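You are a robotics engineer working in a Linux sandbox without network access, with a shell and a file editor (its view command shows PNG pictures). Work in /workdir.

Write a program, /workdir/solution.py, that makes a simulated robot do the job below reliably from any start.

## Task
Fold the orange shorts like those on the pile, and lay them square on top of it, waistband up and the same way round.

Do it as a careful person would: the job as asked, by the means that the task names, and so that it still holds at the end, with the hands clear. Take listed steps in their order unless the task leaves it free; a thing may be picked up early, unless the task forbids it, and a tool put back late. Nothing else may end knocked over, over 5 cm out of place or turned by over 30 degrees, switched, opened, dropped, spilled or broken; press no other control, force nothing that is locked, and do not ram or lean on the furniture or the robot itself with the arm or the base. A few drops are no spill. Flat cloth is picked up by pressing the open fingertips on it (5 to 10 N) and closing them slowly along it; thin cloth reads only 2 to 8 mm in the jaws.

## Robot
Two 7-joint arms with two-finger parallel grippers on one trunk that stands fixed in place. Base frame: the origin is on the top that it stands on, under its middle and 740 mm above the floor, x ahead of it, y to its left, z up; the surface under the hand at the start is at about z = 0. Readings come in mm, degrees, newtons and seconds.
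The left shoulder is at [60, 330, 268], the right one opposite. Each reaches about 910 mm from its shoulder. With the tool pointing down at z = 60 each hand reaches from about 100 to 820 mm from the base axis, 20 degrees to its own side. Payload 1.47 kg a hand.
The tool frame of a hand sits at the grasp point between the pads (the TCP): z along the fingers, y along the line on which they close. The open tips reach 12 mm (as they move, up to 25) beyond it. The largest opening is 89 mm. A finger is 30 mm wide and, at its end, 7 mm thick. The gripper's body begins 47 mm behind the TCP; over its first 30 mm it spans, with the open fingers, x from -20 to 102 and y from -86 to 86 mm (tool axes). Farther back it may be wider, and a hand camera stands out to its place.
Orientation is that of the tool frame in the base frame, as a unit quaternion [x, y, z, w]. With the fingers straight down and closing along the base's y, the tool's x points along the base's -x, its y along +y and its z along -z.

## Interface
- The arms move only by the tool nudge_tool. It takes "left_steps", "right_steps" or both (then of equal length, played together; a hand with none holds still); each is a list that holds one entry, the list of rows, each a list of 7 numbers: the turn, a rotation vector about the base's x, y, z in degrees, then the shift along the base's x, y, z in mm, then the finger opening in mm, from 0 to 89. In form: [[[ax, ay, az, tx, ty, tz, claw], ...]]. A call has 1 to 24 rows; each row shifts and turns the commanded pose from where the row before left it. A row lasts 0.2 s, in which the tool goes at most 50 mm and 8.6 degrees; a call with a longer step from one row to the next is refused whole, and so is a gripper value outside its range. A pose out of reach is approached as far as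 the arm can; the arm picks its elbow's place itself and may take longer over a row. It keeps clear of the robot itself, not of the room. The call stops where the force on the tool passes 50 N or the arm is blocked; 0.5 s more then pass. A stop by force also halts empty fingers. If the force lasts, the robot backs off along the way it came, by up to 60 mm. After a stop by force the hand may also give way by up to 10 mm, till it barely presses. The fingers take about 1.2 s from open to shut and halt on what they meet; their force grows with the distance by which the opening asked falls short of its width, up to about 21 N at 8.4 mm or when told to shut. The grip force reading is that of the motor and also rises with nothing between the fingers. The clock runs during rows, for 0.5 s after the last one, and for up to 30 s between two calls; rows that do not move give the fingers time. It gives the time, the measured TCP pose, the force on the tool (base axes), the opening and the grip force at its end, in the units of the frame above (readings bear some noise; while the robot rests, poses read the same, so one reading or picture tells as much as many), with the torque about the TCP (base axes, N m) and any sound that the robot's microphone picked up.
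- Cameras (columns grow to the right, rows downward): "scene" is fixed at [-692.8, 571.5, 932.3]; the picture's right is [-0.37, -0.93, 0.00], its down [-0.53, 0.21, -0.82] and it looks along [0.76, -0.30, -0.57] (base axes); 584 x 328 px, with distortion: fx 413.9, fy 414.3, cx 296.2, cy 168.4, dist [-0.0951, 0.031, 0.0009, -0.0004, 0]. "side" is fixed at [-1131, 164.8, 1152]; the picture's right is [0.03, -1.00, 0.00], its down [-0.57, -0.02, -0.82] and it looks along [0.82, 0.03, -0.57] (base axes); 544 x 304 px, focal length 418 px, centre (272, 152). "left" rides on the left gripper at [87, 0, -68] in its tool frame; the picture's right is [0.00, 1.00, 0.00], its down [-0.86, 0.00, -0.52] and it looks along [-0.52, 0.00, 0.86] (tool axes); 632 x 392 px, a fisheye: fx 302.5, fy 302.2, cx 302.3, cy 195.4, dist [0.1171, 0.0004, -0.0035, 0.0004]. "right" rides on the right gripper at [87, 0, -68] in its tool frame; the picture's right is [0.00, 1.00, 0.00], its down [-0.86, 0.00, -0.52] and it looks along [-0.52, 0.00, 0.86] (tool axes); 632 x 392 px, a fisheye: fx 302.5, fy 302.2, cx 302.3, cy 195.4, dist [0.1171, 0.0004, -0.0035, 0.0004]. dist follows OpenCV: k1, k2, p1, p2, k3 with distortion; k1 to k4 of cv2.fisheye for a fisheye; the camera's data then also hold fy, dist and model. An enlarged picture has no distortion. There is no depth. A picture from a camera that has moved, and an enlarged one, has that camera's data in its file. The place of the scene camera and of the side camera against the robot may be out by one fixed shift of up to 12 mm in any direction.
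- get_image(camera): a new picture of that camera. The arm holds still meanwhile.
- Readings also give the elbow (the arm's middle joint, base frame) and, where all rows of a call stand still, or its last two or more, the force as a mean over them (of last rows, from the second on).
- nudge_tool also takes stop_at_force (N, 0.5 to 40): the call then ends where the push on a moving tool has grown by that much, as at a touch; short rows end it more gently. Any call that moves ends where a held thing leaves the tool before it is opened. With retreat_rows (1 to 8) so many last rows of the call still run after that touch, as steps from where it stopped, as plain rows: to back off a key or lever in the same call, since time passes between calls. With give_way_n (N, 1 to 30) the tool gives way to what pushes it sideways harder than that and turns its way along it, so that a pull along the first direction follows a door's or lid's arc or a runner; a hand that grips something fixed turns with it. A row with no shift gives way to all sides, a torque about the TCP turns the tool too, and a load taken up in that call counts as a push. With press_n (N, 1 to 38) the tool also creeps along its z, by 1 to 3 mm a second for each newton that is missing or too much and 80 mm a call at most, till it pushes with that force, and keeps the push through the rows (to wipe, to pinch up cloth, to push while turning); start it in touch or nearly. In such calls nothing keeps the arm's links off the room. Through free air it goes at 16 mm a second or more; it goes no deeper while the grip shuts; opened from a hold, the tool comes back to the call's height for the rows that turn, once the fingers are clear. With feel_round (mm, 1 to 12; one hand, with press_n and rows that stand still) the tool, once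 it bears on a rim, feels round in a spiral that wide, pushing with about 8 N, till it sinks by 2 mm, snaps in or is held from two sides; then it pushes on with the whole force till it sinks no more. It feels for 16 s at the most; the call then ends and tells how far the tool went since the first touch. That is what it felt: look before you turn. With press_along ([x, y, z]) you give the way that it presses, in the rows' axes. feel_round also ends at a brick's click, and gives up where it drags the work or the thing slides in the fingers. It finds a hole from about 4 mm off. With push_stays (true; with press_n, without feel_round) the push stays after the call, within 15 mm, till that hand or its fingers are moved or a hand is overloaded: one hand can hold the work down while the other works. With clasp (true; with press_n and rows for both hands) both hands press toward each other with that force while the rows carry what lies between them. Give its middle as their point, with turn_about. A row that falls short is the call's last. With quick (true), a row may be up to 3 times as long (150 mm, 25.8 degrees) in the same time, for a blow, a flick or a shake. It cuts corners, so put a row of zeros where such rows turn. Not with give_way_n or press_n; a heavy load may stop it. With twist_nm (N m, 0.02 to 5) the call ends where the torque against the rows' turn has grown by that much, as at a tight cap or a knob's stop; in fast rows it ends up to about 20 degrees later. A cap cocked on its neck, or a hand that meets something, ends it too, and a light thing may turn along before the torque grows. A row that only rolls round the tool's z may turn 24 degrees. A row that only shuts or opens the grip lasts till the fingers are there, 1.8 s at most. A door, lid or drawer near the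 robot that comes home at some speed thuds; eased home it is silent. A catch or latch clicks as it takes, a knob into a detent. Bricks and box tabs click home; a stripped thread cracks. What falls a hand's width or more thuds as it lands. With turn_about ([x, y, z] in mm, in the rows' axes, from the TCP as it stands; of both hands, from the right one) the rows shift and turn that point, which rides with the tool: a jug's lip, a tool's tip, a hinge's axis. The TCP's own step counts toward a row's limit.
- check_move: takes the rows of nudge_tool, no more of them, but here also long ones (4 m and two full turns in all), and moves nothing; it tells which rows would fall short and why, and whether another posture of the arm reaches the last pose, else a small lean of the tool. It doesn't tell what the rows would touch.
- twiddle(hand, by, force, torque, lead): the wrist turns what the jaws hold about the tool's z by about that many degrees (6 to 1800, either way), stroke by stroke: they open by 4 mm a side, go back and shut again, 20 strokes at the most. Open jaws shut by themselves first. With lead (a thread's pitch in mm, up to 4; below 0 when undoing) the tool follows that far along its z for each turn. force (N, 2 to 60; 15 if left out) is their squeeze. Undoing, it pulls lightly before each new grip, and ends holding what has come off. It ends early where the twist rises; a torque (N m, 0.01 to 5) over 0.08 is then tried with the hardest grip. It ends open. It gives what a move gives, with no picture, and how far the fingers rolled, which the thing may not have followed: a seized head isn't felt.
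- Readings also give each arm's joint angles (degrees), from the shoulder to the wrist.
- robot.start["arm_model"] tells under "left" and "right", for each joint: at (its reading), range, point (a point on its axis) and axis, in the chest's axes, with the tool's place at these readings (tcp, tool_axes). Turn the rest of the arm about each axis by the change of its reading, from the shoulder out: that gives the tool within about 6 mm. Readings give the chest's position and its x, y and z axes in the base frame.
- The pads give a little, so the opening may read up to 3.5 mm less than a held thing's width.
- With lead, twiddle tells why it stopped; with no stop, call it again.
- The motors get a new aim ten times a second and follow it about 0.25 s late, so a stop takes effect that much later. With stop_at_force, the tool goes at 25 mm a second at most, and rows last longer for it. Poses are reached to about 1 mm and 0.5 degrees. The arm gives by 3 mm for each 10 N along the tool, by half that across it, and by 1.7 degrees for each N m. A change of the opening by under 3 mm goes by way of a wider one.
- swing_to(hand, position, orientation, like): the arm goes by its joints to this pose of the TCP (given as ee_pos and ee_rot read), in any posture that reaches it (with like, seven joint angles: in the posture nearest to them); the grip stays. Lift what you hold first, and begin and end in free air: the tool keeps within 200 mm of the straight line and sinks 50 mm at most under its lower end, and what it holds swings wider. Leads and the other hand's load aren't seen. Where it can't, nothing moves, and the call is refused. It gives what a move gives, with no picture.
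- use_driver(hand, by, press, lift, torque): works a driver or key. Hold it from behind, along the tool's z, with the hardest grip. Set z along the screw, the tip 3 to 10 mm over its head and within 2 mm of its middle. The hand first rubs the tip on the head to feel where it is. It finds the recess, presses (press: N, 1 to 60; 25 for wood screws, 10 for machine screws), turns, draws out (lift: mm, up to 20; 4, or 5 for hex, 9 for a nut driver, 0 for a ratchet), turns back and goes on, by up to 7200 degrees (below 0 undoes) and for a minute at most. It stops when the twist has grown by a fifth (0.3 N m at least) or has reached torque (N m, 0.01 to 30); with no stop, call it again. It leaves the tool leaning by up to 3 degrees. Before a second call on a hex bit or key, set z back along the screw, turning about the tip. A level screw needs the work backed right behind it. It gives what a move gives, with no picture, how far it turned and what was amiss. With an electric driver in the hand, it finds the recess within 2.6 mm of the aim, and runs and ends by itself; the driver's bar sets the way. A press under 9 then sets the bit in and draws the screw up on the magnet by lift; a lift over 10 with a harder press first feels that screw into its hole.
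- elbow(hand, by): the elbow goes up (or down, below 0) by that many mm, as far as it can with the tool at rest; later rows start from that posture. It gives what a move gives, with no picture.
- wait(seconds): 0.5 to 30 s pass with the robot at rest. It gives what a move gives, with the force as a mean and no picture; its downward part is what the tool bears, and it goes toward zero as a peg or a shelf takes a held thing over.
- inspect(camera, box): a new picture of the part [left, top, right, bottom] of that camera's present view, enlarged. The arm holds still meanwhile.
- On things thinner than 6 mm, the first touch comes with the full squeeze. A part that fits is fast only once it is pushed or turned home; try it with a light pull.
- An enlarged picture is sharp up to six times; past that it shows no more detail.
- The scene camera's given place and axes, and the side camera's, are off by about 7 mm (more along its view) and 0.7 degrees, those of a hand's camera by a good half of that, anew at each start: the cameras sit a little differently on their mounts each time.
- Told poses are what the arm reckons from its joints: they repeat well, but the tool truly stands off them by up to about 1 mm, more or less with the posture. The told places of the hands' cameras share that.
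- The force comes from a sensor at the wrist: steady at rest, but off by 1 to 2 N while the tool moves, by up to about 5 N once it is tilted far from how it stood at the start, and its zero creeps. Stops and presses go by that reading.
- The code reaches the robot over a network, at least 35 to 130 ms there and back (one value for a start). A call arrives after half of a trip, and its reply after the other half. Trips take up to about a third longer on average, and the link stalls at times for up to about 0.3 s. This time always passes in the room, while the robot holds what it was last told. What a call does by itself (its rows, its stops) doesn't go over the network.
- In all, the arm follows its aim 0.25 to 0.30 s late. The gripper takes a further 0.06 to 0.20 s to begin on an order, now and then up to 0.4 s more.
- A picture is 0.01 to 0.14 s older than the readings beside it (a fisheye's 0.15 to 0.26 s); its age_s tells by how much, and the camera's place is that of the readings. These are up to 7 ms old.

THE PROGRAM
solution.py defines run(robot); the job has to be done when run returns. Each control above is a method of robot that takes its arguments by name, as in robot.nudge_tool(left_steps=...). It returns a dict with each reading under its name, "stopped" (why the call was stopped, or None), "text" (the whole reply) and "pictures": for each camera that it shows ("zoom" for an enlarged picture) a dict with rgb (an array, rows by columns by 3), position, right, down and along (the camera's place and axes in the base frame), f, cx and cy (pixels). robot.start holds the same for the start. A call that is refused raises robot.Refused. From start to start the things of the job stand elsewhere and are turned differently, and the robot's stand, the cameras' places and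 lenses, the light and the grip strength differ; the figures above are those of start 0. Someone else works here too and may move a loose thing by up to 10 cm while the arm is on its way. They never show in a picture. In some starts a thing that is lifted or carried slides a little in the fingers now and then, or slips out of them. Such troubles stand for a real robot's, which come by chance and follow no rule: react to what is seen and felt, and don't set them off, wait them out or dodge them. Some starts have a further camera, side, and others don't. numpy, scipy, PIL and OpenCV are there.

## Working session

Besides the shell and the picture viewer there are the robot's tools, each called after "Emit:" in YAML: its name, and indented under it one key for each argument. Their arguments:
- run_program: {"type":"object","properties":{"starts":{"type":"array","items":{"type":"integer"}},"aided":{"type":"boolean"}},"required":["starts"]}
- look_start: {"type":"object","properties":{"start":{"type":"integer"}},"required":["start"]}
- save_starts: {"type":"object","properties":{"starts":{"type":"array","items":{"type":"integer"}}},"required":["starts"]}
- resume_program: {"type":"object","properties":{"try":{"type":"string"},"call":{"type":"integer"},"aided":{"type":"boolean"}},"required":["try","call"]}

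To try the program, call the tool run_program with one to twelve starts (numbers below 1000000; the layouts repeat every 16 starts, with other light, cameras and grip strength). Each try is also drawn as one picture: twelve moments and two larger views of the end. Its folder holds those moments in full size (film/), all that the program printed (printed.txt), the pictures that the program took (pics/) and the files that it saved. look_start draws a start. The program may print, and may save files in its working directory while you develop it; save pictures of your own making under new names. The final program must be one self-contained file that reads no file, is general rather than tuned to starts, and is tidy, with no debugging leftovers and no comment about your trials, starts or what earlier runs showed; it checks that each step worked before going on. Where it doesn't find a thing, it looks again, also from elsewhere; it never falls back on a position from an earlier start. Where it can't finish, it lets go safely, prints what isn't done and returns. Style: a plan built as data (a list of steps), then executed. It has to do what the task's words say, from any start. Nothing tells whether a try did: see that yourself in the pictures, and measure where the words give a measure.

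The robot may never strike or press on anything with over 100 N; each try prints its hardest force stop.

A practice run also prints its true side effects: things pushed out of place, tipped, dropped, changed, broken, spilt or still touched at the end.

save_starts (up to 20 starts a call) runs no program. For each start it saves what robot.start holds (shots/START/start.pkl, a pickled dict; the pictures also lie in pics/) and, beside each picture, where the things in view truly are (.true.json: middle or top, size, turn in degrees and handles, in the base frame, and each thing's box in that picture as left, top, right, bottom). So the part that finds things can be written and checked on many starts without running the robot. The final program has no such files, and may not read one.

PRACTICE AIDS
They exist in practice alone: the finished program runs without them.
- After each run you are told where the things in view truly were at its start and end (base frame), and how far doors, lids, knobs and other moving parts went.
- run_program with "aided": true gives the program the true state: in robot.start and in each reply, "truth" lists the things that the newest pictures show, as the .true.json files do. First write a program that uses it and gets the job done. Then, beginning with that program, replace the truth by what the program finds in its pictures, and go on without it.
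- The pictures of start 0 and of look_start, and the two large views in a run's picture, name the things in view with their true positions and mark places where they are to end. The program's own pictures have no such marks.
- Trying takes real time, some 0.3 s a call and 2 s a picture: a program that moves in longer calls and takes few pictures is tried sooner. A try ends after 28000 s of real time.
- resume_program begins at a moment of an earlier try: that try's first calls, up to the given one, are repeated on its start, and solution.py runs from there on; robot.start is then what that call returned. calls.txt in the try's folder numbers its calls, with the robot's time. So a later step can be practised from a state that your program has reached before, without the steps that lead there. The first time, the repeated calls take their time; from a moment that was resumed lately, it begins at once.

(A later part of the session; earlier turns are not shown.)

```bash
cd /workdir; sed -n 1,420p dev/core.py
```

```text
"""Fold the orange shorts like those on the pile and lay them square on top of it.

Lengths are in mm and angles in degrees, in the robot's base frame.
"""
from dataclasses import dataclass, replace
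from functools import cached_property
from itertools import product

import cv2
import numpy as np
from scipy import ndimage
from scipy.optimize import minimize
from scipy.spatial.transform import Rotation

HANDS = ('left', 'right')
SIDE = {'left': 1, 'right': -1}
OTHER = {'left': 'right', 'right': 'left'}
SHOULDER = {'left': np.array([60., 330.]), 'right': np.array([60., -330.])}
POSTS = [*SHOULDER.values(), np.zeros(2)]   # the arms' columns and the mast between them
REACH = (215, 690)                          # of a hand that points down, from its shoulder
FAR = 680                                   # no part of a hand goes farther ahead
TIP = np.array([0, 0, 25.])                 # the closed fingertips in the tool frame
PILE_VIEW = 370                             # a camera's height over what it measures
SLANTS = (0, -15, 15, -30, 30)              # how far a pinch of a corner may be askew
EMPTY = 1.4                                 # jaws that read less hold nothing

# The shorts lie flat with the middle of the waist here and the legs ahead: both hands reach all of them.
WAIST = np.array([245., -65.])
MIDDLE = WAIST + [155, 0]

ROLL = 21                                   # a pinch moves the cross fold this far into the upper leaf
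BAND = 30                                   # the waistband's width

# Outlines as (distance from the waist edge, distance from the centre seam).
HALF = np.array([(0, 0), (0, 130), (30, 130), (60, 146), (100, 165), (140, 178), (190, 188),
                 (250, 200), (315, 205), (322, 42), (230, 24), (200, 8), (196, 0)], float)
FLAT = np.r_[HALF, HALF[-2:0:-1] * [1, -1]]
AREA = cv2.contourArea(FLAT.astype(np.float32))
LEG_ON_LEG = np.r_[HALF[:10], [(196, 0)]]
FOLDED = np.array([(0, 0), (0, 130), (30, 130), (62, 147), (62, 200), (74, 212), (190, 192), (190, 0)], float)


class Trouble(Exception):
    """A step did not work out."""


# ---------------------------------------------------------------- plane geometry

def unit(angle):
    return np.array([np.cos(np.radians(angle)), np.sin(np.radians(angle))])


def angle_of(v):
    return np.degrees(np.arctan2(v[1], v[0]))


def wrap(angle, period=360):
    return (angle + period / 2) % period - period / 2


def length(v):
    return np.linalg.norm(v, axis=-1)


def direction(v):
    return v / length(v)


def left_of(v):
    return np.array([-v[1], v[0]])


def bearing(hand, xy):
    return angle_of(xy - SHOULDER[hand])


def nearer_hand(xy):
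    return 'right' if xy[1] < 0 else 'left'


def reaches(hand, xy):
    return REACH[0] <= length(xy - SHOULDER[hand]) <= REACH[1] and xy[0] < FAR - 45


def round_shoulder(hand, a, b, part):
    """A place part of the way from a to b, on a curve round the hand's shoulder."""
    out, ahead = (np.interp(part, (0, 1), ends) for ends in
                  (length(np.array([a, b]) - SHOULDER[hand]), [bearing(hand, a), bearing(hand, b)]))
    return SHOULDER[hand] + max(out, min(out + 700 * part, 300)) * unit(ahead)


def fit_line(points):
    """A point on, and the direction of, the line that most of the points lie on."""
    if len(points) < 10:
        raise Trouble('an edge of the cloth is not where it should be')
    keep = np.ones(len(points), bool)
    for _ in range(4):
        centre = points[keep].mean(0)
        along = np.linalg.svd(points[keep] - centre, full_matrices=False)[2][0]
        off = np.abs((points - centre) @ left_of(along))
        keep = off < max(1.0, 2 * np.median(off))
    return centre, along


@dataclass
class Frame:
    """Garment axes: origin at the waist end of the centre seam, u down the seam, v across it."""
    origin: np.ndarray
    u: np.ndarray
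    side: int = 1

    @property
    def v(self):
        return self.side * left_of(self.u)

    def place(self, uv):
        return self.origin + np.asarray(uv, float) @ np.array([self.u, self.v])

    def local(self, xy):
        return (xy - self.origin) @ np.array([self.u, self.v]).T


# ---------------------------------------------------------------- seeing

def project(picture, points):
    """Pixels at which a picture shows these points."""
    p = points - np.asarray(picture['position'])
    x, y, z = (p @ np.asarray(picture[axis]) for axis in ('right', 'down', 'along'))
    if picture.get('model') == 'fisheye':
        r = np.hypot(x, y) + 1e-9
        t = np.arctan2(r, z)
        scale = np.where(t < 1.4, t * np.polyval([*picture['dist'][3::-1], 1], t * t) / r, 1e3)
    else:
        scale = 1 / np.maximum(z, 1e-3)
    return np.stack([picture['cx'] + picture['f'] * x * scale,
                     picture['cy'] + picture.get('fy', picture['f']) * y * scale], -1)


def is_orange(rgb):
    r, g, b = np.moveaxis(cv2.GaussianBlur(rgb.astype(np.float32), (0, 0), 1.0), -1, 0)
    return (r - g > 0.16 * (r + g) + 3) & (r - b > 0.3 * (r + b))


class Map:
    """A picture redrawn as a square map of the level plane at height z."""

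    def __init__(self, picture, centre, half, z, cell):
        self.corner, self.cell = np.asarray(centre) + half, cell
        n = int(2 * half / cell)
        xy = self.xy(np.stack(np.mgrid[:n, :n], -1))
        uv = project(picture, np.dstack([xy, np.full((n, n), z)])).astype(np.float32)
        self.rgb = cv2.remap(np.ascontiguousarray(picture['rgb']), uv[..., 0], uv[..., 1], cv2.INTER_CUBIC)
        self.seen = np.all((uv > 1) & (uv < np.array(picture['rgb'].shape[1::-1]) - 2), -1)

    def xy(self, cells):
        return self.corner - cells * self.cell

    def fill(self, polygon):
        mask = np.zeros(self.seen.shape, np.uint8)
        cells = ((self.corner - polygon) / self.cell)[:, ::-1]
        return cv2.fillPoly(mask, [np.rint(cells * 8).astype(np.int32)], 1, shift=3) > 0

    def other_things(self):
        """Places that have neither the shorts' colour nor the table's."""
        rgb = cv2.GaussianBlur(self.rgb.astype(np.float32), (0, 0), 1.0) + 4
        hue = rgb / rgb.sum(-1, keepdims=True)
        rest = self.seen & ~ndimage.binary_dilation(is_orange(self.rgb), iterations=2)
        middle = np.pad(np.ones(np.subtract(rest.shape, 160), bool), 80)
        odd = rest & (length(hue - np.median(hue[rest & middle], 0)) > 0.12)
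        return self.xy(np.argwhere(ndimage.binary_opening(odd, np.ones((5, 5)))))

    def cloths(self, without=None):
        """The orange patches big enough to be a garment, the largest first."""
        mask = ndimage.binary_opening(is_orange(self.rgb), np.ones((3, 3)))
        if without is not None:
            mask &= ~self.fill(without)
        labels, _ = ndimage.label(mask)
        areas = np.bincount(labels.ravel()) * self.cell ** 2
        return [Cloth(self, ndimage.binary_fill_holes(labels == k))
                for k in np.argsort(-areas) if k and areas[k] > 9000]


class Cloth:
    """An orange patch on a map."""

    def __init__(self, chart, mask):
        self.map, self.mask = chart, mask
        self.points = chart.xy(np.argwhere(mask))
        self.centre, self.area = self.points.mean(0), len(self.points) * chart.cell ** 2
        contour = max(cv2.findContours(mask.astype(np.uint8), cv2.RETR_EXTERNAL, cv2.CHAIN_APPROX_NONE)[0], key=len)
        self.rim = chart.xy(contour[:, 0, ::-1])
        self.whole = not (ndimage.binary_dilation(mask, iterations=3) & ~chart.seen).any()

    def covers(self, points):
        cells = np.rint((self.map.corner - points) / self.map.cell)
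        return ndimage.map_coordinates(self.mask, cells.T, order=0)

    def inward(self, point):
        """The way from a point of the rim into the cloth."""
        return direction(self.points[length(self.points - point) < 55].mean(0) - point)

    def extreme(self, frame, way, at=None):
        """The point that lies farthest along a way (frame axes), within a strip beside it if given."""
        way, uv = np.asarray(way, float), frame.local(self.rim)
        if at is not None:
            uv = uv[np.abs(uv @ np.abs(way[::-1]) - at) < 10]
            if not len(uv):
                raise Trouble('an edge of the cloth is not where it should be')
            return np.abs(way[::-1]) * at + way * np.percentile(uv @ way, 85)
        return uv[np.argmax(uv @ way)]

    def fit(self, outline, sides=(1,)):
        """The frame in which an outline covers the patch best, and their overlap (0 to 1)."""
        n, cell = 240, 3.0
        patch = np.zeros((n, n), np.float32)
        cells = np.clip(np.rint((self.points - self.centre) / cell + n / 2).astype(int), 0, n - 1)
        np.add.at(patch, (cells[:, 1], cells[:, 0]), (self.map.cell / cell) ** 2)
        patch = np.minimum(cv2.blur(patch, (2, 2), anchor=(0, 0)) + cv2.blur(patch, (2, 2)), 2) / 2
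        moments = cv2.moments(outline.astype(np.float32))
        centroid = np.array([moments['m10'], moments['m01']]) / moments['m00']

        def frame(x, side):
            f = Frame(self.centre + x[:2], unit(x[2]), side)
            return replace(f, origin=f.place(-centroid))

        def misfit(x, side):
            corners = ((frame(x, side).place(outline) - self.centre) / cell + n / 2) * 16
            drawn = cv2.fillPoly(np.zeros((n, n), np.uint8), [np.rint(corners).astype(np.int32)], 255, cv2.LINE_AA, 4) / 255
            return -np.minimum(drawn, patch).sum() / np.maximum(drawn, patch).sum()

        guesses = sorted(((np.array([0., 0., a]), s) for a in range(0, 360, 10) for s in sides), key=lambda g: misfit(*g))
        fits = [(minimize(misfit, x, (s,), 'Nelder-Mead', options=dict(
            initial_simplex=x + np.r_[np.zeros((1, 3)), np.diag([12, 12, 6])], xatol=0.3, fatol=1e-3)), s)
            for x, s in guesses[:4]]
        best, side = min(fits, key=lambda f: f[0].fun)
        return frame(best.x, side), -best.fun

    def gap(self, outline):
        """How far the patch and an outline (base frame) differ: the width of the widest part that only one covers."""
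        differ = self.mask ^ self.map.fill(outline)
        return 2 * ndimage.distance_transform_edt(differ).max() * self.map.cell

    def lines_along_rim(self):
        """Points of dark lines that run a waistband's width inside the rim.

        Each row: the cell, the heading toward the rim, and how clearly two finer lines show on that side.
        """
        grey = np.log(self.map.rgb[..., :2].astype(np.float32) @ np.float32([0.7, 0.3]) + 3)
        inside = ndimage.binary_erosion(self.mask, iterations=2).astype(np.uint8)
        n = len(grey)
        wide = int(1.42 * n)
        hits = []
        for angle in range(0, 180, 10):
            turn = cv2.getRotationMatrix2D((n / 2, n / 2), angle, 1) + [0, 0, (wide - n) / 2]
            back = cv2.invertAffineTransform(turn)
            within = cv2.warpAffine(inside, turn, (wide, wide)) > 0
            dark = ndimage.gaussian_filter(cv2.warpAffine(grey, turn, (wide, wide), flags=cv2.INTER_CUBIC), (1.3, 4), order=(2, 0))
            crests = within & (dark > 0.012) & (dark == ndimage.maximum_filter1d(dark, 17, 0))
            for sign in (1, -1):
                r, c = np.nonzero(crests & np.roll(within, -sign * 20, 0) & ~np.roll(within, -sign * 50, 0))
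                second, between, third, beyond = (dark[(r + sign * d) % wide, c] for d in (7, 11, 16, 20))
                cells = np.clip(np.rint(np.c_[c, r] @ back[:, :2].T + back[:, 2]), 0, n - 1)[:, ::-1]
                hits.append(np.c_[cells, np.full(len(r), 180 * (sign > 0) - angle),
                                  second - between, third - between, third - beyond])
        return np.concatenate(hits)

    @cached_property
    def seams(self):
        """The seams that run a waistband's width inside the rim."""
        hits = self.lines_along_rim()
        cells = hits[:, :2].astype(int)
        seams = []
        for heading in range(0, 360, 20):
            near = np.abs(wrap(hits[:, 2] - heading)) <= 25
            drawn = np.zeros(self.mask.shape, np.uint8)
            drawn[tuple(cells[near].T)] = 1
            tips = (tuple(int(x) for x in np.rint(8 + s * unit(heading + 90)[::-1])) for s in (7, -7))
            labels = cv2.connectedComponents(cv2.dilate(drawn, cv2.line(np.zeros((17, 17), np.uint8), *tips, 1, 2)))[1]
            label_of = labels[tuple(cells.T)] * near
            for label in set(label_of) - {0}:
                points = self.map.xy(cells[label_of == label])
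                ends = points[np.argsort(points @ unit(heading + 90))[[0, -1]]]
                if length(ends[1] - ends[0]) > 50:
                    seams.append(Seam(points, ends, np.median(hits[label_of == label, 3:], 0).min() > 0.003))
        return seams

    @cached_property
    def waistband(self):
        """The seam under the waistband, if enough of it shows; drawn out to the rim if that makes a whole waist."""
        seam = max((s for s in self.seams if s.span > (130 if s.ribbed else 200)), key=lambda s: s.span, default=None)
        if not seam or self.area < 0.55 * AREA:
            return None
        ends = []
        for end, way in zip(seam.ends, (-seam.across, seam.across)):
            line = end + np.outer(np.arange(130), way)
            ends.append(line[np.argmin(self.covers(line - 4 * seam.down) & ~self.covers(line - 50 * seam.down))])
        whole = replace(seam, ends=np.array(ends))
        return whole if 225 < whole.span < 275 and self.area > 0.76 * AREA else seam


@dataclass
class Seam:
    """A stitched line: its points, its ends, and whether the waistband's finer lines run beside it."""
    points: np.ndarray
    ends: np.ndarray
    ribbed: bool

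    @property
    def span(self):
        return length(self.ends[1] - self.ends[0])

    @property
    def across(self):
        return direction(self.ends[1] - self.ends[0])

    @property
    def down(self):
        """The way from the rim into the cloth."""
        return left_of(self.across)

    def edge_point(self, place):
        """The point of the waist's edge beside a place on the seam."""
        near = self.points[np.argsort(np.abs((self.points - place) @ self.across))[:40]]
        return place + self.down * (np.median((near - place) @ self.down) - BAND)


# ---------------------------------------------------------------- moving

@dataclass(frozen=True)
class Pose:
    """Where the fingertips are, the heading of the hand's camera side, the fingers' lean and opening."""
    xy: np.ndarray
    z: float
    yaw: float
    lean: np.ndarray = (0., 0.)
    grip: float = 0.

    def but(self, **changes):
        return replace(self, **changes)

    @property
    def rotation(self):
        return (Rotation.from_rotvec([self.lean[1], -self.lean[0], 0], degrees=True)
                * Rotation.from_euler('yz', [180, self.yaw + 180], degrees=True))

    @property
    def tcp(self):
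        return np.r_[self.xy, self.z] - self.rotation.apply(TIP)


def rows_between(hand, a, b, count):
    """Rows from pose a to pose b; the wrist turns the way that stays within its range."""
    ends = [np.r_[p.xy, p.z, bearing(hand, p.xy) + wrap(p.yaw - bearing(hand, p.xy)), p.lean] for p in (a, b)]
    poses = [Pose(x[:2], x[2], x[3], x[4:]) for x in np.linspace(*ends, count + 1)]
    return [[*(q.rotation * p.rotation.inv()).as_rotvec(degrees=True), *(q.tcp - p.tcp), b.grip]
            for p, q in zip(poses, poses[1:])]


def awkwardness(grips):
    """How hard on the wrists, and how near to things, hands are. grips: hand -> (place, yaw)."""
    cameras = {h: xy + 100 * unit(yaw) for h, (xy, yaw) in grips.items()}
    total = 0
    for hand, (xy, yaw) in grips.items():
        camera = cameras[hand]
        total += (wrap(yaw - bearing(hand, xy)) / 130) ** 12 + (max(camera[0] + 30 - FAR, 0) / 6) ** 2
        total += sum(20 * (length(camera - post) < 115) for post in POSTS)
        if len(grips) == 2:
            total += sum(50 * (length(camera - part) < 95) for part in (cameras[OTHER[hand]], grips[OTHER[hand]][0]))
    return total


def choose_yaws(grips, slants=(0,)):
    """For each hand, the yaws that close the jaws along its grip's directions with the least awkwardness.

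    grips: hand -> list of (place, direction as an angle) that the hand goes through.
    slants: by how much the first direction may be missed.
    """
    def yaws(choice):
        return {h: [way + turn + slant * (i == 0) for i, (_, way) in enumerate(grips[h])] for h, (turn, slant) in zip(grips, choice)}

    def cost(choice):
        stages = zip(*([(xy, yaw) for (xy, _), yaw in zip(grips[h], ys)] for h, ys in yaws(choice).items()))
        return sum(awkwardness(dict(zip(grips, stage))) for stage in stages) + sum((slant / 15) ** 2 for _, slant in choice)

    return yaws(min(product(product((90, -90), slants), repeat=len(grips)), key=cost))


def closing_way(yaw, inward):
    """The direction along which jaws at that yaw close, taken into the cloth."""
    way = unit(yaw + 90)
    return way * np.sign(way @ inward)


class Arms:
    """Both arms: moves that are checked, and the pinch."""

    def __init__(self, robot):
        self.robot, self.reading = robot, robot.start
        self.grip = {h: float(np.clip(self.width(h), 0, 89)) for h in HANDS}
        self.holding = set()
        self.last_hold = None                       # where a hand was when it last held the cloth

    def width(self, hand):
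        return self.reading[hand + '_grip_width']

    def now(self, hand):
        rotation = Rotation.from_quat(self.reading[hand + '_ee_rot'])
        tip = self.reading[hand + '_ee_pos'] + rotation.apply(TIP)
        fingers = rotation.apply([0, 0, 1])
        lean = unit(angle_of(fingers)) * np.degrees(np.arccos(np.clip(-fingers[2], -1, 1)))
        upright = Rotation.from_rotvec([-lean[1], lean[0], 0], degrees=True) * rotation
        return Pose(tip[:2], tip[2], angle_of(upright.apply([1, 0, 0])), lean, self.grip[hand])

    def play(self, rows, **options):
        """Play rows (hand -> list); tells why they stopped, if they did."""
        count = len(next(iter(rows.values())))
        for first in range(0, count, 24):
            part = {h: np.array(r[first:first + 24], float).tolist() for h, r in rows.items()}
            self.reading = self.robot.nudge_tool(**{h + '_steps': [r] for h, r in part.items()}, **options)
            for hand in self.holding:
```

```bash
cd /workdir; sed -n 420,740p dev/core.py
```

```text
            for hand in self.holding:
                self.last_hold = self.now(hand).xy
            for hand, r in part.items():
                self.grip[hand] = r[-1][6]
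                if self.grip[hand] > 0:
                    self.holding.discard(hand)
            lost = {h for h in self.holding if self.width(h) < EMPTY}
            if lost:
                self.holding -= lost
                raise Trouble('the cloth slipped out of the fingers')
            if self.reading['stopped']:
                return self.reading['stopped']

    def rows(self, path, step):
        poses = {h: self.now(h) for h in path[0]}
        rows = {h: [] for h in poses}
        for goal in path:
            count = 1
            while True:
                part = {h: rows_between(h, poses[h], goal[h], count) for h in poses}
                every = np.concatenate(list(part.values()))
                excess = max(length(every[:, :3]).max() / 8, length(every[:, 3:6]).max() / step)
                if excess <= 1:
                    break
                count = int(np.ceil(count * excess))
            for hand in poses:
                rows[hand] += part[hand]
            poses = goal
        return rows

    def follow(self, path, step=40):
        """Go through a list of goals (hand -> Pose) and make sure of arriving."""
        for goals in (path, path[-1:]):
            stopped = self.play(self.rows(goals, step))
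            if stopped:
                raise Trouble(f'a move was stopped: {stopped}')
            if all(length(self.now(h).tcp - p.tcp) < 10 for h, p in path[-1].items()):
                return
        raise Trouble('a hand did not get to its place')

    def fling(self, path):
        if self.play(self.rows(path, 130), quick=True):
            raise Trouble('a fling was stopped')

    def feel(self, goal, force):
        """Go slowly to a goal (hand -> Pose); tells whether a touch ended the move before it."""
        return bool(self.play(self.rows([goal], 10), stop_at_force=force))

    def swing(self, hand, pose):
        """Take an empty hand through free air to a pose, in the arm's plain elbow-up posture."""
        ahead = bearing(hand, pose.xy)
        like = [-SIDE[hand] * ahead, -20, 0, 120, 0, 80, SIDE[hand] * wrap(pose.yaw - ahead)]
        try:
            self.reading = self.robot.swing_to(hand=hand, position=pose.tcp.tolist(), like=[float(q) for q in like],
                                               orientation=pose.rotation.as_quat().tolist())
        except self.robot.Refused:
            self.follow([{hand: pose}])
        if length(self.now(hand).tcp - pose.tcp) > 10:
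            raise Trouble('a hand did not get to its place')

    def shake(self, way):
        beats = [(50, 30), (-100, -60), (100, 60), (-100, -60), (100, 60), (-100, -60), (50, 30), (0, 0), (0, 0)]
        rows = [[0, 0, 0, *(way * along), up, 0] for along, up in beats]
        if self.play({h: rows for h in self.holding}, quick=True):
            raise Trouble('the shake was stopped')

    def pinch(self, grips, depth, floor=0, spare=14):
        """Take hold of edges. grips: hand -> (point of the edge, way into the cloth, yaw, lean).

        One fingertip pins the cloth while the other sweeps the edge up to it, so that all layers come along.
        """
        opening = depth + spare
        inwards = {h: closing_way(yaw, inward) for h, (_, inward, yaw, _) in grips.items()}

        def over(hand, z):
            edge, _, yaw, lean = grips[hand]
            pose = Pose(edge + inwards[hand] * (depth - opening / 2), z, yaw, lean, opening)
            dip = np.abs(pose.rotation.as_matrix()[2, :2]) @ [12, opening / 2]
            return pose.but(z=z + dip)

        for hand in sorted(grips, key=lambda h: -self.now(h).z):
            pose = over(hand, 200)
            self.swing(hand, pose.but(xy=np.array([min(pose.xy[0], FAR - 170), pose.xy[1]])))
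        self.follow([{h: over(h, floor + 110) for h in grips}, {h: over(h, floor + 5) for h in grips}], step=35)
        count = int(np.ceil(opening / 8))
        travel = (opening - 4) / count
        rows = {h: [[0] * 6 + [opening]] * 2
                + [[0, 0, 0, *(inwards[h] * travel / 2), 0, opening - travel * (i + 1)] for i in range(count)]
                + [[0] * 7] for h in grips}
        self.play(rows, press_n=7, press_along=[0, 0, -1])
        self.play({h: [[0, 0, 0, 0, 0, 5, 0]] for h in grips})
        if any(self.width(h) < EMPTY for h in grips):
            raise Trouble('the pinch caught no cloth')
        self.holding = set(grips)

    def let_go(self, away, stroke=15):
        """Open, and draw the fingers off the flaps that they held. away: hand -> way out of the cloth."""
        poses = {h: self.now(h).but(grip=32) for h in away}
        self.follow([{h: p.but(z=p.z + 4) for h, p in poses.items()},
                     {h: p.but(xy=p.xy + away[h] * stroke, z=p.z + 28) for h, p in poses.items()},
                     {h: p.but(xy=p.xy + away[h] * stroke / 2, z=p.z + 150, lean=p.lean / 3) for h, p in poses.items()}])

    def park(self, hand):
        rest = Pose(SHOULDER[hand] + [280, 0], 320, 0, grip=45)
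        if length(self.now(hand).tcp - rest.tcp) > 15:
            self.swing(hand, rest)


# ---------------------------------------------------------------- the job

class Job:
    def __init__(self, robot):
        self.robot, self.arms = robot, Arms(robot)
        self.mount = {}                             # the cameras' places in their tool frames
        for hand in HANDS:
            pose = self.arms.now(hand)
            self.mount[hand] = pose.rotation.inv().apply(robot.start['pictures'][hand]['position'] - pose.tcp)
        self.squint = {h: np.zeros(2) for h in HANDS}    # how far each camera's aim is off, in radians
        self.pile = self.pile_size = self.pile_top = None
        self.shorts = None                          # as last seen
        self.held = []                              # where they were held last
        self.others = None                          # places that other things take up

    # ---- looking

    def look(self, hand, at, height, yaw):
        """Put a hand's camera above a place and take a picture."""
        pose = Pose(np.zeros(2), 0, yaw, 20 * unit(yaw), 45)
        offset = pose.tcp + pose.rotation.apply(self.mount[hand])
        self.arms.swing(hand, pose.but(xy=at - offset[:2], z=height - offset[2]))
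        return self.straighten(hand, self.robot.get_image(camera=hand)['pictures'][hand])

    def straighten(self, hand, picture):
        yaw = self.arms.now(hand).yaw
        shift = self.squint[hand] @ np.array([unit(yaw), unit(yaw + 90)])
        turn = Rotation.from_rotvec([-shift[1], shift[0], 0])
        return {**picture, **{axis: turn.apply(picture[axis]) for axis in ('right', 'down', 'along')}}

    def close_up(self, hand, picture, cloth, z, without=None):
        """The same patch from an enlarged picture."""
        pixels = project(picture, np.c_[cloth.rim, np.full(len(cloth.rim), z)])
        size = np.array(picture['rgb'].shape[1::-1])
        box = np.r_[np.maximum(pixels.min(0) - 12, 0), np.minimum(pixels.max(0) + 12, size)]
        zoom = self.robot.inspect(camera=hand, box=[int(b) for b in box])['pictures']['zoom']
        low, high = cloth.rim.min(0), cloth.rim.max(0)
        found = Map(self.straighten(hand, zoom), (low + high) / 2, (high - low).max() / 2 + 30, z, 1.0).cloths(without)
        return found[0] if found else cloth

    def lookouts(self):
        yield 'right', MIDDLE - [15, 0], 620, 0
        yield 'right', np.array([230., 40.]), 520, 65
        yield 'right', np.array([330., -480.]), 560, -60
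        yield 'left', np.array([380., 250.]), 560, 0
        yield 'left', np.array([230., -40.]), 520, -65

    def see_shorts(self, near=None, height=620, z=6):
        """Look for the shorts, first where they should be, then all over the table."""
        without = self.pile.place(FOLDED * 1.15 - [14, 16]) if self.pile else None
        views = list(self.lookouts())
        if near is not None:
            views.insert(0, self.view_of(near, height))
        for view in views:
            for _ in range(3):
                hand, at = view[:2]
                self.arms.park(OTHER[hand])
                picture = self.look(*view)
                chart = Map(picture, at, 480, z, 2.5)
                found = chart.cloths(without)
                if not found:
                    break
                cloth = min(found, key=lambda c: length(c.centre - at))
                better = self.view_of(cloth.centre, min(view[2] + 60 * (not cloth.whole), 640))
                if cloth.whole and length(better[1] - at) < 110:
                    self.others = np.r_[chart.other_things(), chart.xy(np.argwhere(chart.fill(self.pile.place(FOLDED))))]
                    self.shorts = self.close_up(hand, picture, cloth, z, without)
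                    return self.shorts
                view = better
        raise Trouble('the shorts are nowhere to be seen')

    @staticmethod
    def view_of(xy, height):
        """Hand, place, height and yaw for a look at a place from above."""
        hand = 'right' if length(xy - SHOULDER['right']) < 600 else 'left'
        out = np.clip(length(xy - SHOULDER[hand]), 300, 520)
        at = SHOULDER[hand] + out * direction(xy - SHOULDER[hand])
        return hand, at - [15, 0], height, (0 if xy[0] > 300 else bearing(hand, xy))

    def see_pile(self, near, z, turn=101):
        """The pile from straight above, with the hand turned aside from the arm."""
        hand = nearer_hand(near)
        at = near + [25, 0]
        picture = self.look(hand, at, z + PILE_VIEW, bearing(hand, at) + SIDE[hand] * turn)
        found = Map(picture, near, 260, z, 2.0).cloths()
        if not found:
            raise Trouble('the pile is not where it was')
        return self.close_up(hand, picture, min(found, key=lambda c: length(c.centre - near)), z)

    # ---- steps

    def find_things(self):
        """Tell the pile from the loose shorts by its outline."""
        for hand in HANDS:
            self.arms.park(hand)
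        self.arms.follow([{h: self.arms.now(h).but(grip=45) for h in HANDS}])
        patches = []
        for view in self.lookouts():
            self.arms.park(OTHER[view[0]])
            for cloth in Map(self.look(*view), view[1], 480, 30, 2.5).cloths():
                if all(length(cloth.centre - c.centre) > 150 for c in patches):
                    patches.append(cloth)
            if len(patches) >= 2:
                break
        else:
            raise Trouble('the pile and the shorts are not both to be seen')
        for cloth in sorted(patches, key=lambda c: -c.fit(FOLDED, (1, -1))[1]):
            frame, overlap = self.see_pile(cloth.centre, 40).fit(FOLDED, (1, -1))
            if overlap > 0.91:
                self.pile = frame
                self.shorts = max((c for c in patches if c is not cloth), key=lambda c: len(c.points))
                return
        raise Trouble('no pile of folded shorts is to be seen')

    def open_out(self):
        """Hang the shorts by their far ends, again and again, till the waistband lies open."""
        cornered, spreads = False, 0
        for _ in range(12):
            if self.held:
                cloth = self.see_shorts(np.array([MIDDLE[0], (MIDDLE[1] + np.mean(self.held, 0)[1]) / 2]))
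            else:
                cloth = self.see_shorts(self.shorts.centre, 520)
            if self.waist_grips(cloth, 190 if len(self.held) == 2 else 215):
                return
            far = self.far_end(cloth)
            ends = cornered and spreads < 2 and self.share([far, self.kept_end(cloth, far)])
            if ends:
                spreads += 1
                self.spread(cloth, ends)
            else:
                cornered, spreads = bool(self.held), 0
                self.draw_out(cloth, far)
        raise Trouble('the shorts would not open out')

    def far_end(self, cloth):
        """The point that hung lowest; if the shorts were not laid down by the hands, the handiest one."""
        if len(self.held) == 2:
            across = left_of(direction(self.held[0] - self.held[1]))
            return self.best(cloth.rim, np.abs((cloth.rim - self.held[0]) @ across))
        if self.held:
            return self.best(cloth.rim, length(cloth.rim - self.held[0]))
        return self.best(cloth.rim, cloth.rim @ direction(MIDDLE + [40, 0] - cloth.centre))

    def kept_end(self, cloth, far):
        """The corner that was held last and lies across from the far end."""
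        off = length(cloth.rim - max(self.held, key=lambda p: length(p - far)))
        return self.best(cloth.rim, np.where(off < 60, length(cloth.rim - far), -off))

    def is_free(self, point):
        return all(length(point - post) > 125 for post in POSTS) and not np.any(length(self.others - point) < 48)

    def best(self, points, scores):
        """Of the points that a hand can pinch, the one with the best score."""
        for point in points[np.argsort(-scores)]:
            if any(reaches(h, point) for h in HANDS) and self.is_free(point):
                return point
        raise Trouble('the shorts are out of reach')

    @staticmethod
    def share(points, apart=175):
        """Deal two points out to the hands so that the arms do not cross; None if they can't be reached."""
        for left, right in sorted((points, points[::-1]), key=lambda p: p[1][1] - p[0][1]):
            crossed = bearing('right', right) > bearing('right', left) - 8 and bearing('left', left) < bearing('left', right) + 8
            if reaches('left', left) and reaches('right', right) and not crossed and length(left - right) > apart:
                return {'left': left, 'right': right}

    def draw_out(self, cloth, edge):
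        """Lift the shorts by a point of their rim and trail them out: their far end is then a corner."""
        inward = cloth.inward(edge)
        hand = 'right' if reaches('right', edge) else 'left'
        self.arms.park(OTHER[hand])
        yaw = choose_yaws({hand: [(edge, angle_of(inward))]}, SLANTS)[hand][0]
        self.arms.pinch({hand: (edge, inward, yaw, 5 * inward)}, 38)
        self.trail(hand)

    def trail(self, hand):
        """Lift the shorts in one hand, shake them and lay them down in a line."""
        start, end = MIDDLE + ([(-55, 85), (90, -325)] if hand == 'right' else [(-90, 100), (70, -140)])
        way, pose = direction(end - start), self.arms.now(hand)
        yaw = min((angle_of(way) + turn for turn in (90, -90)), key=lambda a: abs(wrap(a - bearing(hand, end))))
        hung = Pose(start, 470, yaw, 25 * unit(bearing(hand, start)))
        rise = [pose.but(xy=round_shoulder(hand, pose.xy, start, part), z=max(pose.z, z), lean=hung.lean * part)
                for part, z in ((0, 45), (0.1, 250), (0.4, 400))]
        self.arms.follow([{hand: p} for p in (*rise, hung)], step=45)
        self.arms.shake(way)
        self.arms.follow([{hand: hung.but(z=430)}, {hand: Pose(end, 12, yaw)}])
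        self.arms.let_go({hand: way})
        self.held = [end + 30 * way]

    def take_up(self, edges, inwards, depth, spare, span, closing, place):
        """Pinch two points, hang the shorts taut between them across in front of the robot, and shake them.

        closing: hand -> the direction in which its jaws are to close then. Gives the hands' poses.
        """
        line = wrap(90 - angle_of(edges['left'] - edges['right']))
        apart = min(length(edges['left'] - edges['right']), span)
        goals = {h: place + [0, SIDE[h] * apart / 2] for h in HANDS}
        ways = {h: angle_of(inwards[h]) for h in HANDS}
        ends = {h: ways[h] + line + wrap(closing[h] - ways[h] - line, 180) for h in HANDS}
        yaws = choose_yaws({h: [(edges[h] + 20 * inwards[h], ways[h]), (goals[h], ends[h]), (goals[h] - [90, 0], ends[h])]
                            for h in HANDS}, SLANTS)
        self.arms.pinch({h: (edges[h], inwards[h], yaws[h][0], 5 * inwards[h]) for h in HANDS}, depth, spare=spare)
        poses = {h: self.arms.now(h) for h in HANDS}
        apart = min(length(poses['left'].xy - poses['right'].xy), span)
        middle = (poses['left'].xy + poses['right'].xy) / 2
        path = [{h: Pose(middle + (place - middle) * part + SIDE[h] * apart / 2 * unit(90 - line * (1 - part)), z,
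                         yaws[h][0] + (yaws[h][1] - yaws[h][0]) * part) for h in HANDS}
                for part, z in ((0, 45), (0.1, 130), (0.4, 280), (0.7, 360), (1, 390))]
        self.arms.follow(path, step=45)
        if apart < span - 12 and self.arms.feel({h: p.but(xy=place + [0, SIDE[h] * span / 2]) for h, p in path[-1].items()}, 4):
            self.arms.follow([{h: self.arms.now(h).but(xy=self.arms.now(h).xy - [0, SIDE[h] * 5]) for h in HANDS}])
        self.arms.shake(unit(0))
        return {h: self.arms.now(h) for h in HANDS}
```

```bash
cd /workdir; sed -n 740,1030p dev/core.py
```

```text
        return {h: self.arms.now(h) for h in HANDS}

    @staticmethod
    def abreast(poses, path):
        """Goals for both hands from a path of (distance ahead of the waist's place, height, lean)."""
        return [{h: p.but(xy=np.array([WAIST[0] + ahead, p.xy[1]]), z=z, lean=np.array([lean, 0])) for h, p in poses.items()}
                for ahead, z, lean in path]

    def spread(self, cloth, ends):
        """Hang the shorts between two corners and trail them out away from the robot."""
        poses = self.take_up(ends, {h: cloth.inward(p) for h, p in ends.items()}, 38, 14, 360,
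                             {h: -135 * SIDE[h] for h in HANDS}, WAIST + [85, 0])
        self.arms.follow(self.abreast(poses, [(-25, 375, 0), (-30, 325, 0)]), step=25)
        self.arms.follow(self.abreast(poses, [(120, 235, 0), (260, 70, 0), (330, 10, 0)]))
        away = {h: unit(45 * SIDE[h]) for h in HANDS}
        self.held = [self.arms.now(h).xy + 28 * away[h] for h in HANDS]
        self.arms.let_go(away)

    def waist_grips(self, cloth, least=190):
        """Where the hands take the waistband (hand -> point), if that much of it lies open."""
        band = cloth.waistband
        if band and band.span > least:
            inset = min(22, (band.span - 180) / 2) * band.across
            points = [band.edge_point(band.ends[0] + inset), band.edge_point(band.ends[1] - inset)]
            return all(map(self.is_free, points)) and self.share(points)

    def hang_by_waist(self, cloth):
        """Shake the shorts out by the waist, fling the legs ahead and draw them back flat."""
        edges = self.waist_grips(cloth)
        if not edges:
            raise Trouble('the waistband does not lie open')
        self.held = []
        poses = self.take_up(edges, dict.fromkeys(HANDS, cloth.waistband.down), 36, 22, 222, dict.fromkeys(HANDS, 0), WAIST + [140, 0])
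        self.arms.follow(self.abreast(poses, [(90, 360, 20)]))
        self.arms.fling(self.abreast(poses, [(340, 350, 20), (260, 250, 20), (175, 140, 15)]))
        self.arms.follow(self.abreast(poses, [(78, 25, 8), (30, 8, 5)]))
        self.arms.let_go(dict.fromkeys(HANDS, unit(180)), stroke=22)

    def lay_flat(self):
        """Hang the shorts by the waist till they lie flat; what is tucked in there drops out when they hang by the hems."""
        cloth = self.shorts
        for attempt in range(5):
            self.hang_by_waist(cloth)
            cloth = self.see_shorts(MIDDLE)
            frame, overlap = cloth.fit(FLAT)
            if overlap < 0.7:
                break
            tucked = cloth.extreme(frame, (0, 1), 25)[1] - cloth.extreme(frame, (0, -1), 25)[1] < 236
            if not tucked and overlap > 0.935 and cloth.gap(frame.place(FLAT)) < 19:
                return
            if tucked or attempt % 2 or not self.waist_grips(cloth):
                hems = self.share([frame.place(cloth.extreme(frame, (1, side))) for side in (1, -1)])
                if not hems or not all(map(self.is_free, hems.values())):
                    break
                self.spread(cloth, hems)
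                cloth = self.see_shorts(MIDDLE)
        raise Trouble('the shorts would not lie flat')

    def turn_over(self, edges, inward, depth, travel, rise, land, leans):
        """Pinch an edge with both hands and carry it over in an arc.

        travel: hand -> how far the edge goes. leans: of the fingers along that way, at its start and end.
        """
        way = angle_of(inward)
        starts = {h: edges[h] + inward * depth for h in HANDS}
        shifts = {h: inward * (travel[h] - 2 * depth) for h in HANDS}
        yaws = choose_yaws({h: [(starts[h], way), (starts[h] + shifts[h], way)] for h in HANDS})
        close = length(edges['left'] - edges['right']) < 170
        apart = {h: 13 * close * direction(edges[OTHER[h]] - edges[h]) for h in HANDS}
        self.arms.pinch({h: (edges[h], inward, yaws[h][0], leans[0] * inward + apart[h]) for h in HANDS}, depth)
        path = []
        for angle in np.radians(np.arange(30, 181, 30)):
            part = (1 - np.cos(angle)) / 2
            path.append({h: Pose(starts[h] + shifts[h] * part, land + rise * np.sin(angle), yaws[h][0],
                                 np.interp(part, (0, 1), leans) * inward + apart[h]) for h in HANDS})
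        self.arms.follow(path, step=30)

    def fold_leg_on_leg(self):
        """Lay one half on the other, so that the packet is as the pile's once it is turned over."""
        cloth = self.shorts
        frame, overlap = cloth.fit(FLAT)
        frame = replace(frame, side=-self.pile.side)
        lifted = {at: cloth.extreme(frame, (0, -1), at) for at in (65, 280)}
        widths = {at: cloth.extreme(frame, (0, 1), at)[1] - uv[1] for at, uv in lifted.items()}
        edges = {h: frame.place(lifted[at]) for h, at in zip(HANDS, lifted)}
        if overlap < 0.91 or not all(reaches(h, edges[h]) and reaches(h, edges[h] + frame.v * widths[at]) for h, at in zip(HANDS, lifted)):
            raise Trouble('the shorts do not lie flat in front of the robot')
        self.turn_over(edges, frame.v, 30, {h: w - 6 for h, w in zip(HANDS, widths.values())}, 0.42 * (widths[65] - 60), 12, (5, -20))
        self.arms.let_go(dict.fromkeys(HANDS, frame.v), stroke=30)
        self.seam = frame

    def see_half(self):
        """The shorts lying leg on leg, and their frame."""
        cloth = self.see_shorts(self.seam.place((165, 95)), 500, 10)
        frame, overlap = cloth.fit(LEG_ON_LEG, (self.seam.side,))
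        if overlap < 0.88 or cloth.gap(frame.place(LEG_ON_LEG)) > 28:
            raise Trouble('the halves do not lie on each other')
        uv = frame.local(cloth.rim)
        point, along = fit_line(cloth.rim[(uv[:, 0] > 15) & (uv[:, 0] < 170) & (uv[:, 1] < 40)])
        frame = Frame(point, along * np.sign(along @ frame.u), frame.side)
        return cloth, replace(frame, origin=frame.place((cloth.extreme(frame, (-1, 0), 65)[0], 0)))

    def fold_legs_up(self):
        """Fold the legs up over the seat, to the depth of the pile."""
        cloth, frame = self.see_half()
        hands = HANDS if frame.v[1] < 0 else HANDS[::-1]
        hems = {h: cloth.extreme(frame, (1, 0), at) for h, at in zip(hands, (74, 164))}
        lag = dict(zip(hands, (18, 0)))     # the crotch holds the inner end of the fold back
        travel = {h: 2 * (uv[0] - self.pile_size[0] + ROLL) + lag[h] for h, uv in hems.items()}
        self.turn_over({h: frame.place(uv) for h, uv in hems.items()}, -frame.u, 38, travel, 70, 20, (7, 8))
        self.arms.let_go(dict.fromkeys(HANDS, -frame.u), stroke=20)
        self.seam = frame

    def feel_pile(self):
        """Touch the top of the pile for its height."""
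        spot = self.pile.place((70, 110))
        hand = nearer_hand(spot)
        pose = Pose(spot, 200, bearing(hand, spot), -15 * unit(bearing(hand, spot)))
        self.arms.swing(hand, pose)
        self.arms.follow([{hand: pose.but(z=130)}])
        touched = self.arms.feel({hand: pose.but(z=10)}, 3)
        top = self.arms.now(hand).z - 2
        self.arms.follow([{hand: pose.but(grip=45)}])
        if not touched:
            raise Trouble('the pile is not where it was')
        self.pile_top = top

    def aim_camera(self):
        """Two looks at the pile, with the hand turned round between them, show how far its camera's aim is off."""
        hand = nearer_hand(self.pile.origin)
        self.squint[hand] = np.zeros(2)
        places, axes = [], []
        for turn in (101, -101):
            self.measure_pile(turn)
            yaw = self.arms.now(hand).yaw
            places.append(self.pile.place((95, 70)))
            axes.append(np.array([unit(yaw), unit(yaw + 90)]).T)
        error = np.linalg.solve(axes[0] - axes[1], places[0] - places[1])
        if length(error) > 16:
            raise Trouble('the pile moved between two looks')
        self.squint[hand] = error / PILE_VIEW

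    def measure_pile(self, turn=101):
        """The pile's place and size, from its three straight edges."""
        cloth = self.see_pile(self.pile.place((100, 90)), self.pile_top, turn)
        frame, overlap = cloth.fit(FOLDED, (self.pile.side,))
        if overlap < 0.88:
            raise Trouble('the pile is not clear to see')
        uv = frame.local(cloth.rim)
        lines = [fit_line(cloth.rim[(uv[:, 0] > 15) & (uv[:, 0] < 170) & (uv[:, 1] < 30)]),
                 fit_line(cloth.rim[(uv[:, 0] < 25) & (uv[:, 1] > 15) & (uv[:, 1] < 115)]),
                 fit_line(cloth.rim[(uv[:, 0] > 165) & (uv[:, 1] > 15) & (uv[:, 1] < 170)])]
        turn = np.mean([wrap(angle_of(along) - angle_of(frame.u), 90) for _, along in lines])
        frame = replace(frame, u=unit(angle_of(frame.u) + turn))
        seam, waist, fold = (frame.local(point) for point, _ in lines)
        self.pile = replace(frame, origin=frame.place((waist[0], seam[1])))
        self.pile_size = np.array([fold[0] - waist[0], self.pile.local(cloth.rim)[:, 1].max()])

    def see_packet(self):
        """The folded shorts on the table: their frame, squared to the two folds, and their size."""
        cloth = self.see_shorts(self.seam.place((90, 95)), 440, 15)
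        uv = self.seam.local(cloth.rim)
        sides = [cloth.rim[(uv[:, 0] > 25) & (uv[:, 0] < 135) & (uv[:, 1] < 60)],
                 cloth.rim[(uv[:, 0] > 120) & (uv[:, 1] > 25) & (uv[:, 1] < 160)]]
        turns = [wrap(angle_of(fit_line(side)[1]) - angle_of(self.seam.u), 90) for side in sides]
        frame = replace(self.seam, u=unit(angle_of(self.seam.u) + np.mean(turns)))
        uv = frame.local(cloth.rim)
        size = np.ptp(uv, axis=0)
        crooked = np.ptp(frame.local(sides[1])[:, 0])
        if crooked > 16 or np.any(np.abs(size + [ROLL - 5, 0] - self.pile_size) > 15):
            raise Trouble('the folded shorts are not the shape of those on the pile')
        return cloth, replace(frame, origin=frame.place(uv.min(0))), size

    def lay_on_pile(self):
        """Take the packet by its cross fold and trail it onto the pile, turned over so that the waistband is up."""
        cloth, frame, size = self.see_packet()
        hand = nearer_hand(self.pile.origin)
        depth, middle, pile = 36, 92, self.pile
        fold = cloth.extreme(frame, (1, 0), middle)
        edge = frame.place(fold)
        goal = np.array([(self.pile_size[0] + fold[0] + ROLL) / 2 - 23, (self.pile_size[1] - size[1]) / 2 + middle])
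        way, end = angle_of(-frame.u), angle_of(pile.u)
        first, _, last = choose_yaws({hand: [(edge, way), (pile.place((0, goal[1])), end), (pile.place(goal), end)]})[hand]
        self.arms.park(OTHER[hand])
        self.arms.pinch({hand: (edge, -frame.u, first, -20 * frame.u)}, depth, spare=20)
        pose = self.arms.now(hand)
        hang = size[0] - 5

        def over(along, up, lean):
            return {hand: Pose(pile.place((along, goal[1])), self.pile_top + up, last, -lean * pile.u)}

        high = self.pile_top + hang + 40
        ahead = round_shoulder(hand, pose.xy, pile.place((-35, goal[1])), 0.5)
        self.arms.follow([{hand: pose.but(xy=pose.xy - 30 * frame.u, z=90, lean=-10 * frame.u)},
                          {hand: pose.but(xy=pose.xy - 110 * frame.u, z=high, lean=np.zeros(2))},
                          {hand: Pose(ahead, high, last)}, over(-35, hang + 40, 0)], step=30)
        self.arms.follow([over(-35, hang - 25, 0), over(50, 95, 15), over(goal[0] - 45, 50, 25), over(goal[0], 16, 30)], step=25)
        self.arms.let_go({hand: pile.u}, stroke=35)

    def check_pile(self):
        """Nothing may stick out from the pile, and the waistband has to show on top, along the pile's own."""
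        cloth = self.see_pile(self.pile.place((100, 90)), self.pile_top + 12)
        uv = self.pile.local(cloth.rim)
        self.overhang = np.r_[-uv.min(0), uv.max(0) - self.pile_size]
        if self.overhang.max() > 15:
            raise Trouble('the shorts stick out from the pile')
        if not any(seam.span > 70 and seam.down @ self.pile.u > 0.98 and np.abs(self.pile.local(seam.ends)[:, 0] - BAND - 4).max() < 20
                   for seam in cloth.seams):
            raise Trouble('the waistband does not lie along that of the pile')

    def take_off_pile(self):
        """If the shorts were left on the pile, pluck them off it and trail them out on the free part of the table."""
        if self.arms.last_hold is None or length(self.arms.last_hold - self.pile.place((95, 100))) > 170:
            return
        hand = nearer_hand(self.pile.origin)
        spot = self.pile.place((np.clip(self.pile.local(self.arms.last_hold)[0], 60, 110), 95))
        yaw = bearing(hand, spot)
        way = unit(yaw + 90)
        self.arms.park(OTHER[hand])
        self.arms.pinch({hand: (spot - 18 * way, way, yaw, -15 * unit(yaw))}, 36, self.pile_top + 15, spare=0)
        self.trail(hand)
        self.measure_pile()

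    def clear(self):
        for hand in HANDS:
            self.arms.park(hand)

    def recover(self):
        """After trouble: lay down what is held, open the hands and lift them."""
        arms = self.arms
        self.held = []
        poses = {h: arms.now(h) for h in arms.holding}
        if len(poses) == 2 or any(p.z < 150 for p in poses.values()):
            arms.holding.clear()
            arms.play(arms.rows([{h: p.but(z=min(p.z, self.pile_top + 25)) for h, p in poses.items()}], 35))
        for hand in HANDS:
            if hand not in arms.holding:
                pose = arms.now(hand).but(grip=45)
                arms.play(arms.rows([{hand: pose}, {hand: pose.but(z=max(pose.z, 180))}], 35))
        for hand in list(arms.holding):
            arms.park(OTHER[hand])
            self.trail(hand)


@dataclass(frozen=True)
class Step:
    name: str
    action: callable
    back_to: str    # the step to go on from after trouble


FIND, AGAIN, OPEN = 'find the shorts and the pile', 'keep the pile free', 'open the shorts out'
PLAN = [
    Step(FIND, Job.find_things, FIND),
    Step("feel the pile's height", Job.feel_pile, FIND),
    Step('check the camera', Job.aim_camera, FIND),
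    Step(AGAIN, Job.take_off_pile, OPEN),
    Step(OPEN, Job.open_out, AGAIN),
    Step('lay them flat', Job.lay_flat, OPEN),
    Step('fold leg on leg', Job.fold_leg_on_leg, OPEN),
    Step('fold the legs up', Job.fold_legs_up, OPEN),
    Step('measure the pile', Job.measure_pile, FIND),
    Step('lay them on the pile', Job.lay_on_pile, AGAIN),
    Step('check the pile', Job.check_pile, AGAIN),
    Step('take the hands away', Job.clear, 'take the hands away'),
]
TROUBLES = 4


def run(robot):
    job = Job(robot)
    names = [step.name for step in PLAN]
    at = troubles = 0
    while at < len(PLAN):
        step = PLAN[at]
        try:
            step.action(job)
            at += 1
        except (Trouble, robot.Refused) as trouble:
            print(f'{step.name}: {trouble}')
            troubles += 1
            try:
                job.recover()
            except (Trouble, robot.Refused) as further:
                print(f'while letting go: {further}')
            if troubles >= TROUBLES:
                print('Not done: ' + '; '.join(names[at:]))
                return
            at = names.index(step.back_to)
    print('The shorts lie folded on the pile.')
```

```bash
cd /workdir; tail -20 runs/019_start21/calls.txt | cut -c1-200; grep -n "##\|!!\|OVERH" runs/019_start21/log.txt | tail -20; tail -8 solution.py
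```

```text
112 217.7 s nudge_tool
113 219.1 s nudge_tool
114 222.5 s swing_to
115 226.3 s nudge_tool
116 227.1 s nudge_tool
117 229.9 s swing_to
118 231.5 s nudge_tool
119 234.0 s swing_to
120 234.1 s get_image
121 235.9 s swing_to
122 236.1 s get_image
123 239.1 s swing_to
124 239.2 s get_image
125 241.1 s swing_to
126 242.3 s swing_to
127 242.3 s get_image
128 244.2 s swing_to
129 244.3 s get_image
130 245.3 s nudge_tool
131 246.3 s nudge_tool
1:## find the shorts and the pile t=0 real=0 call=0
11:## feel the pile's height t=15 real=26 call=8
16:## check the camera t=25 real=45 call=12
26:## open the shorts out t=34 real=66 call=18
70:## lay them flat t=115 real=785 call=59
90:## fold leg on leg t=145 real=947 call=76
99:## fold the legs up t=161 real=1047 call=83
111:## measure the pile t=182 real=1165 call=94
115:## lay them on the pile t=185 real=1171 call=97
127:## check the pile t=213 real=1362 call=108
130:!!  Trouble('the shorts stick out from the pile')
131:  OVERHANG [7, -1, 14, -4]
140:## find the shorts and the pile t=227 real=1384 call=117
149:!!  Trouble('the pile and the shorts are not both to be seen')
    except SystemExit: pass
    log('END real=%.0f' % (_time.time() - _T0))
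TROUBLES=2
T_MAX=560
def _setup(job):
    job.pile = Frame(np.array([192., -419]), unit(177.5), 1); job.pile_size = np.array([190., 209]); job.pile_top = 46
    job.arms.last_hold = job.pile.place((165, 95))
PLAN[:3] = [_step(Step(FIND, _setup, FIND))]
```

Emit:
resume_program:
  try: "runs/019_start21"
  call: 111
  aided: true

```text
start 21: the program crashed; ended at 216 s after 0 calls; force stops 0; side effects: none; picture: runs/020_start21/film.png
truly, at the start (base frame, mm): orange shorts middle [101.0, 160.0, 33.0], its own corners (two of the hem, then the upper outer ends) [[142.0, 154.0, 1.0], [124.0, 235.0, 2.0], [73.0, 198.0, 1.0], [75.0, 157.0, 1.0]], the middle of its top edge [1.0, 145.0, 6.0], 25% lying open; blue t-shirt middle [340.0, 261.0, 29.0], its own corners (two of the hem, then the upper outer ends) [[442.0, 213.0, 2.0], [343.0, 324.0, 1.0], [343.0, 303.0, 20.0], [376.0, 181.0, 1.0]], the middle of its top edge [272.0, 283.0, 5.0], 21% lying open; blue plug middle [499.0, 581.0, 7.0], turned -90.0 degrees
truly, at the end (base frame, mm): orange shorts middle [78.0, -509.0, 58.0], its own corners (two of the hem, then the upper outer ends) [[142.0, -604.0, 48.0], [92.0, -575.0, 52.0], [190.0, -542.0, 65.0], [172.0, -568.0, 50.0]], the middle of its top edge [198.0, -460.0, 46.0], 31% lying open; folded orange shorts middle [97.0, -519.0, 38.0], turned -92.0 degrees; blue t-shirt middle [340.0, 261.0, 28.0], its own corners (two of the hem, then the upper outer ends) [[442.0, 213.0, 2.0], [343.0, 324.0, 1.0], [343.0, 303.0, 20.0], [376.0, 181.0, 1.0]], the middle of its top edge [272.0, 283.0, 5.0], 21% lying open; folded orange shorts middle [88.0, -528.0, 22.0], turned -91.0 degrees; folded orange shorts middle [93.0,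 -519.0, 7.0], turned -94.0 degrees; blue t-shirt middle [326.0, -627.0, 28.0], its own corners (two of the hem, then the upper outer ends) [[348.0, -545.0, 2.0], [426.0, -710.0, 9.0], [303.0, -684.0, 1.0], [309.0, -600.0, 1.0]], the middle of its top edge [306.0, -692.0, 3.0], 20% lying open
Traceback (most recent call last):
  File "solution.py", line 1098, in run
    try: _run(_Spy(robot))
         ~~~~^^^^^^^^^^^^^
  File "solution.py", line 1010, in run
    job = Job(robot)
  File "solution.py", line 536, in __init__
    self.mount[hand] = pose.rotation.inv().apply(robot.start['pictures'][hand]['position'] - pose.tcp)
                                                 ~~~~~~~~~~~~~~~~~~~~~~~^^^^^^
KeyError: 'left'
```

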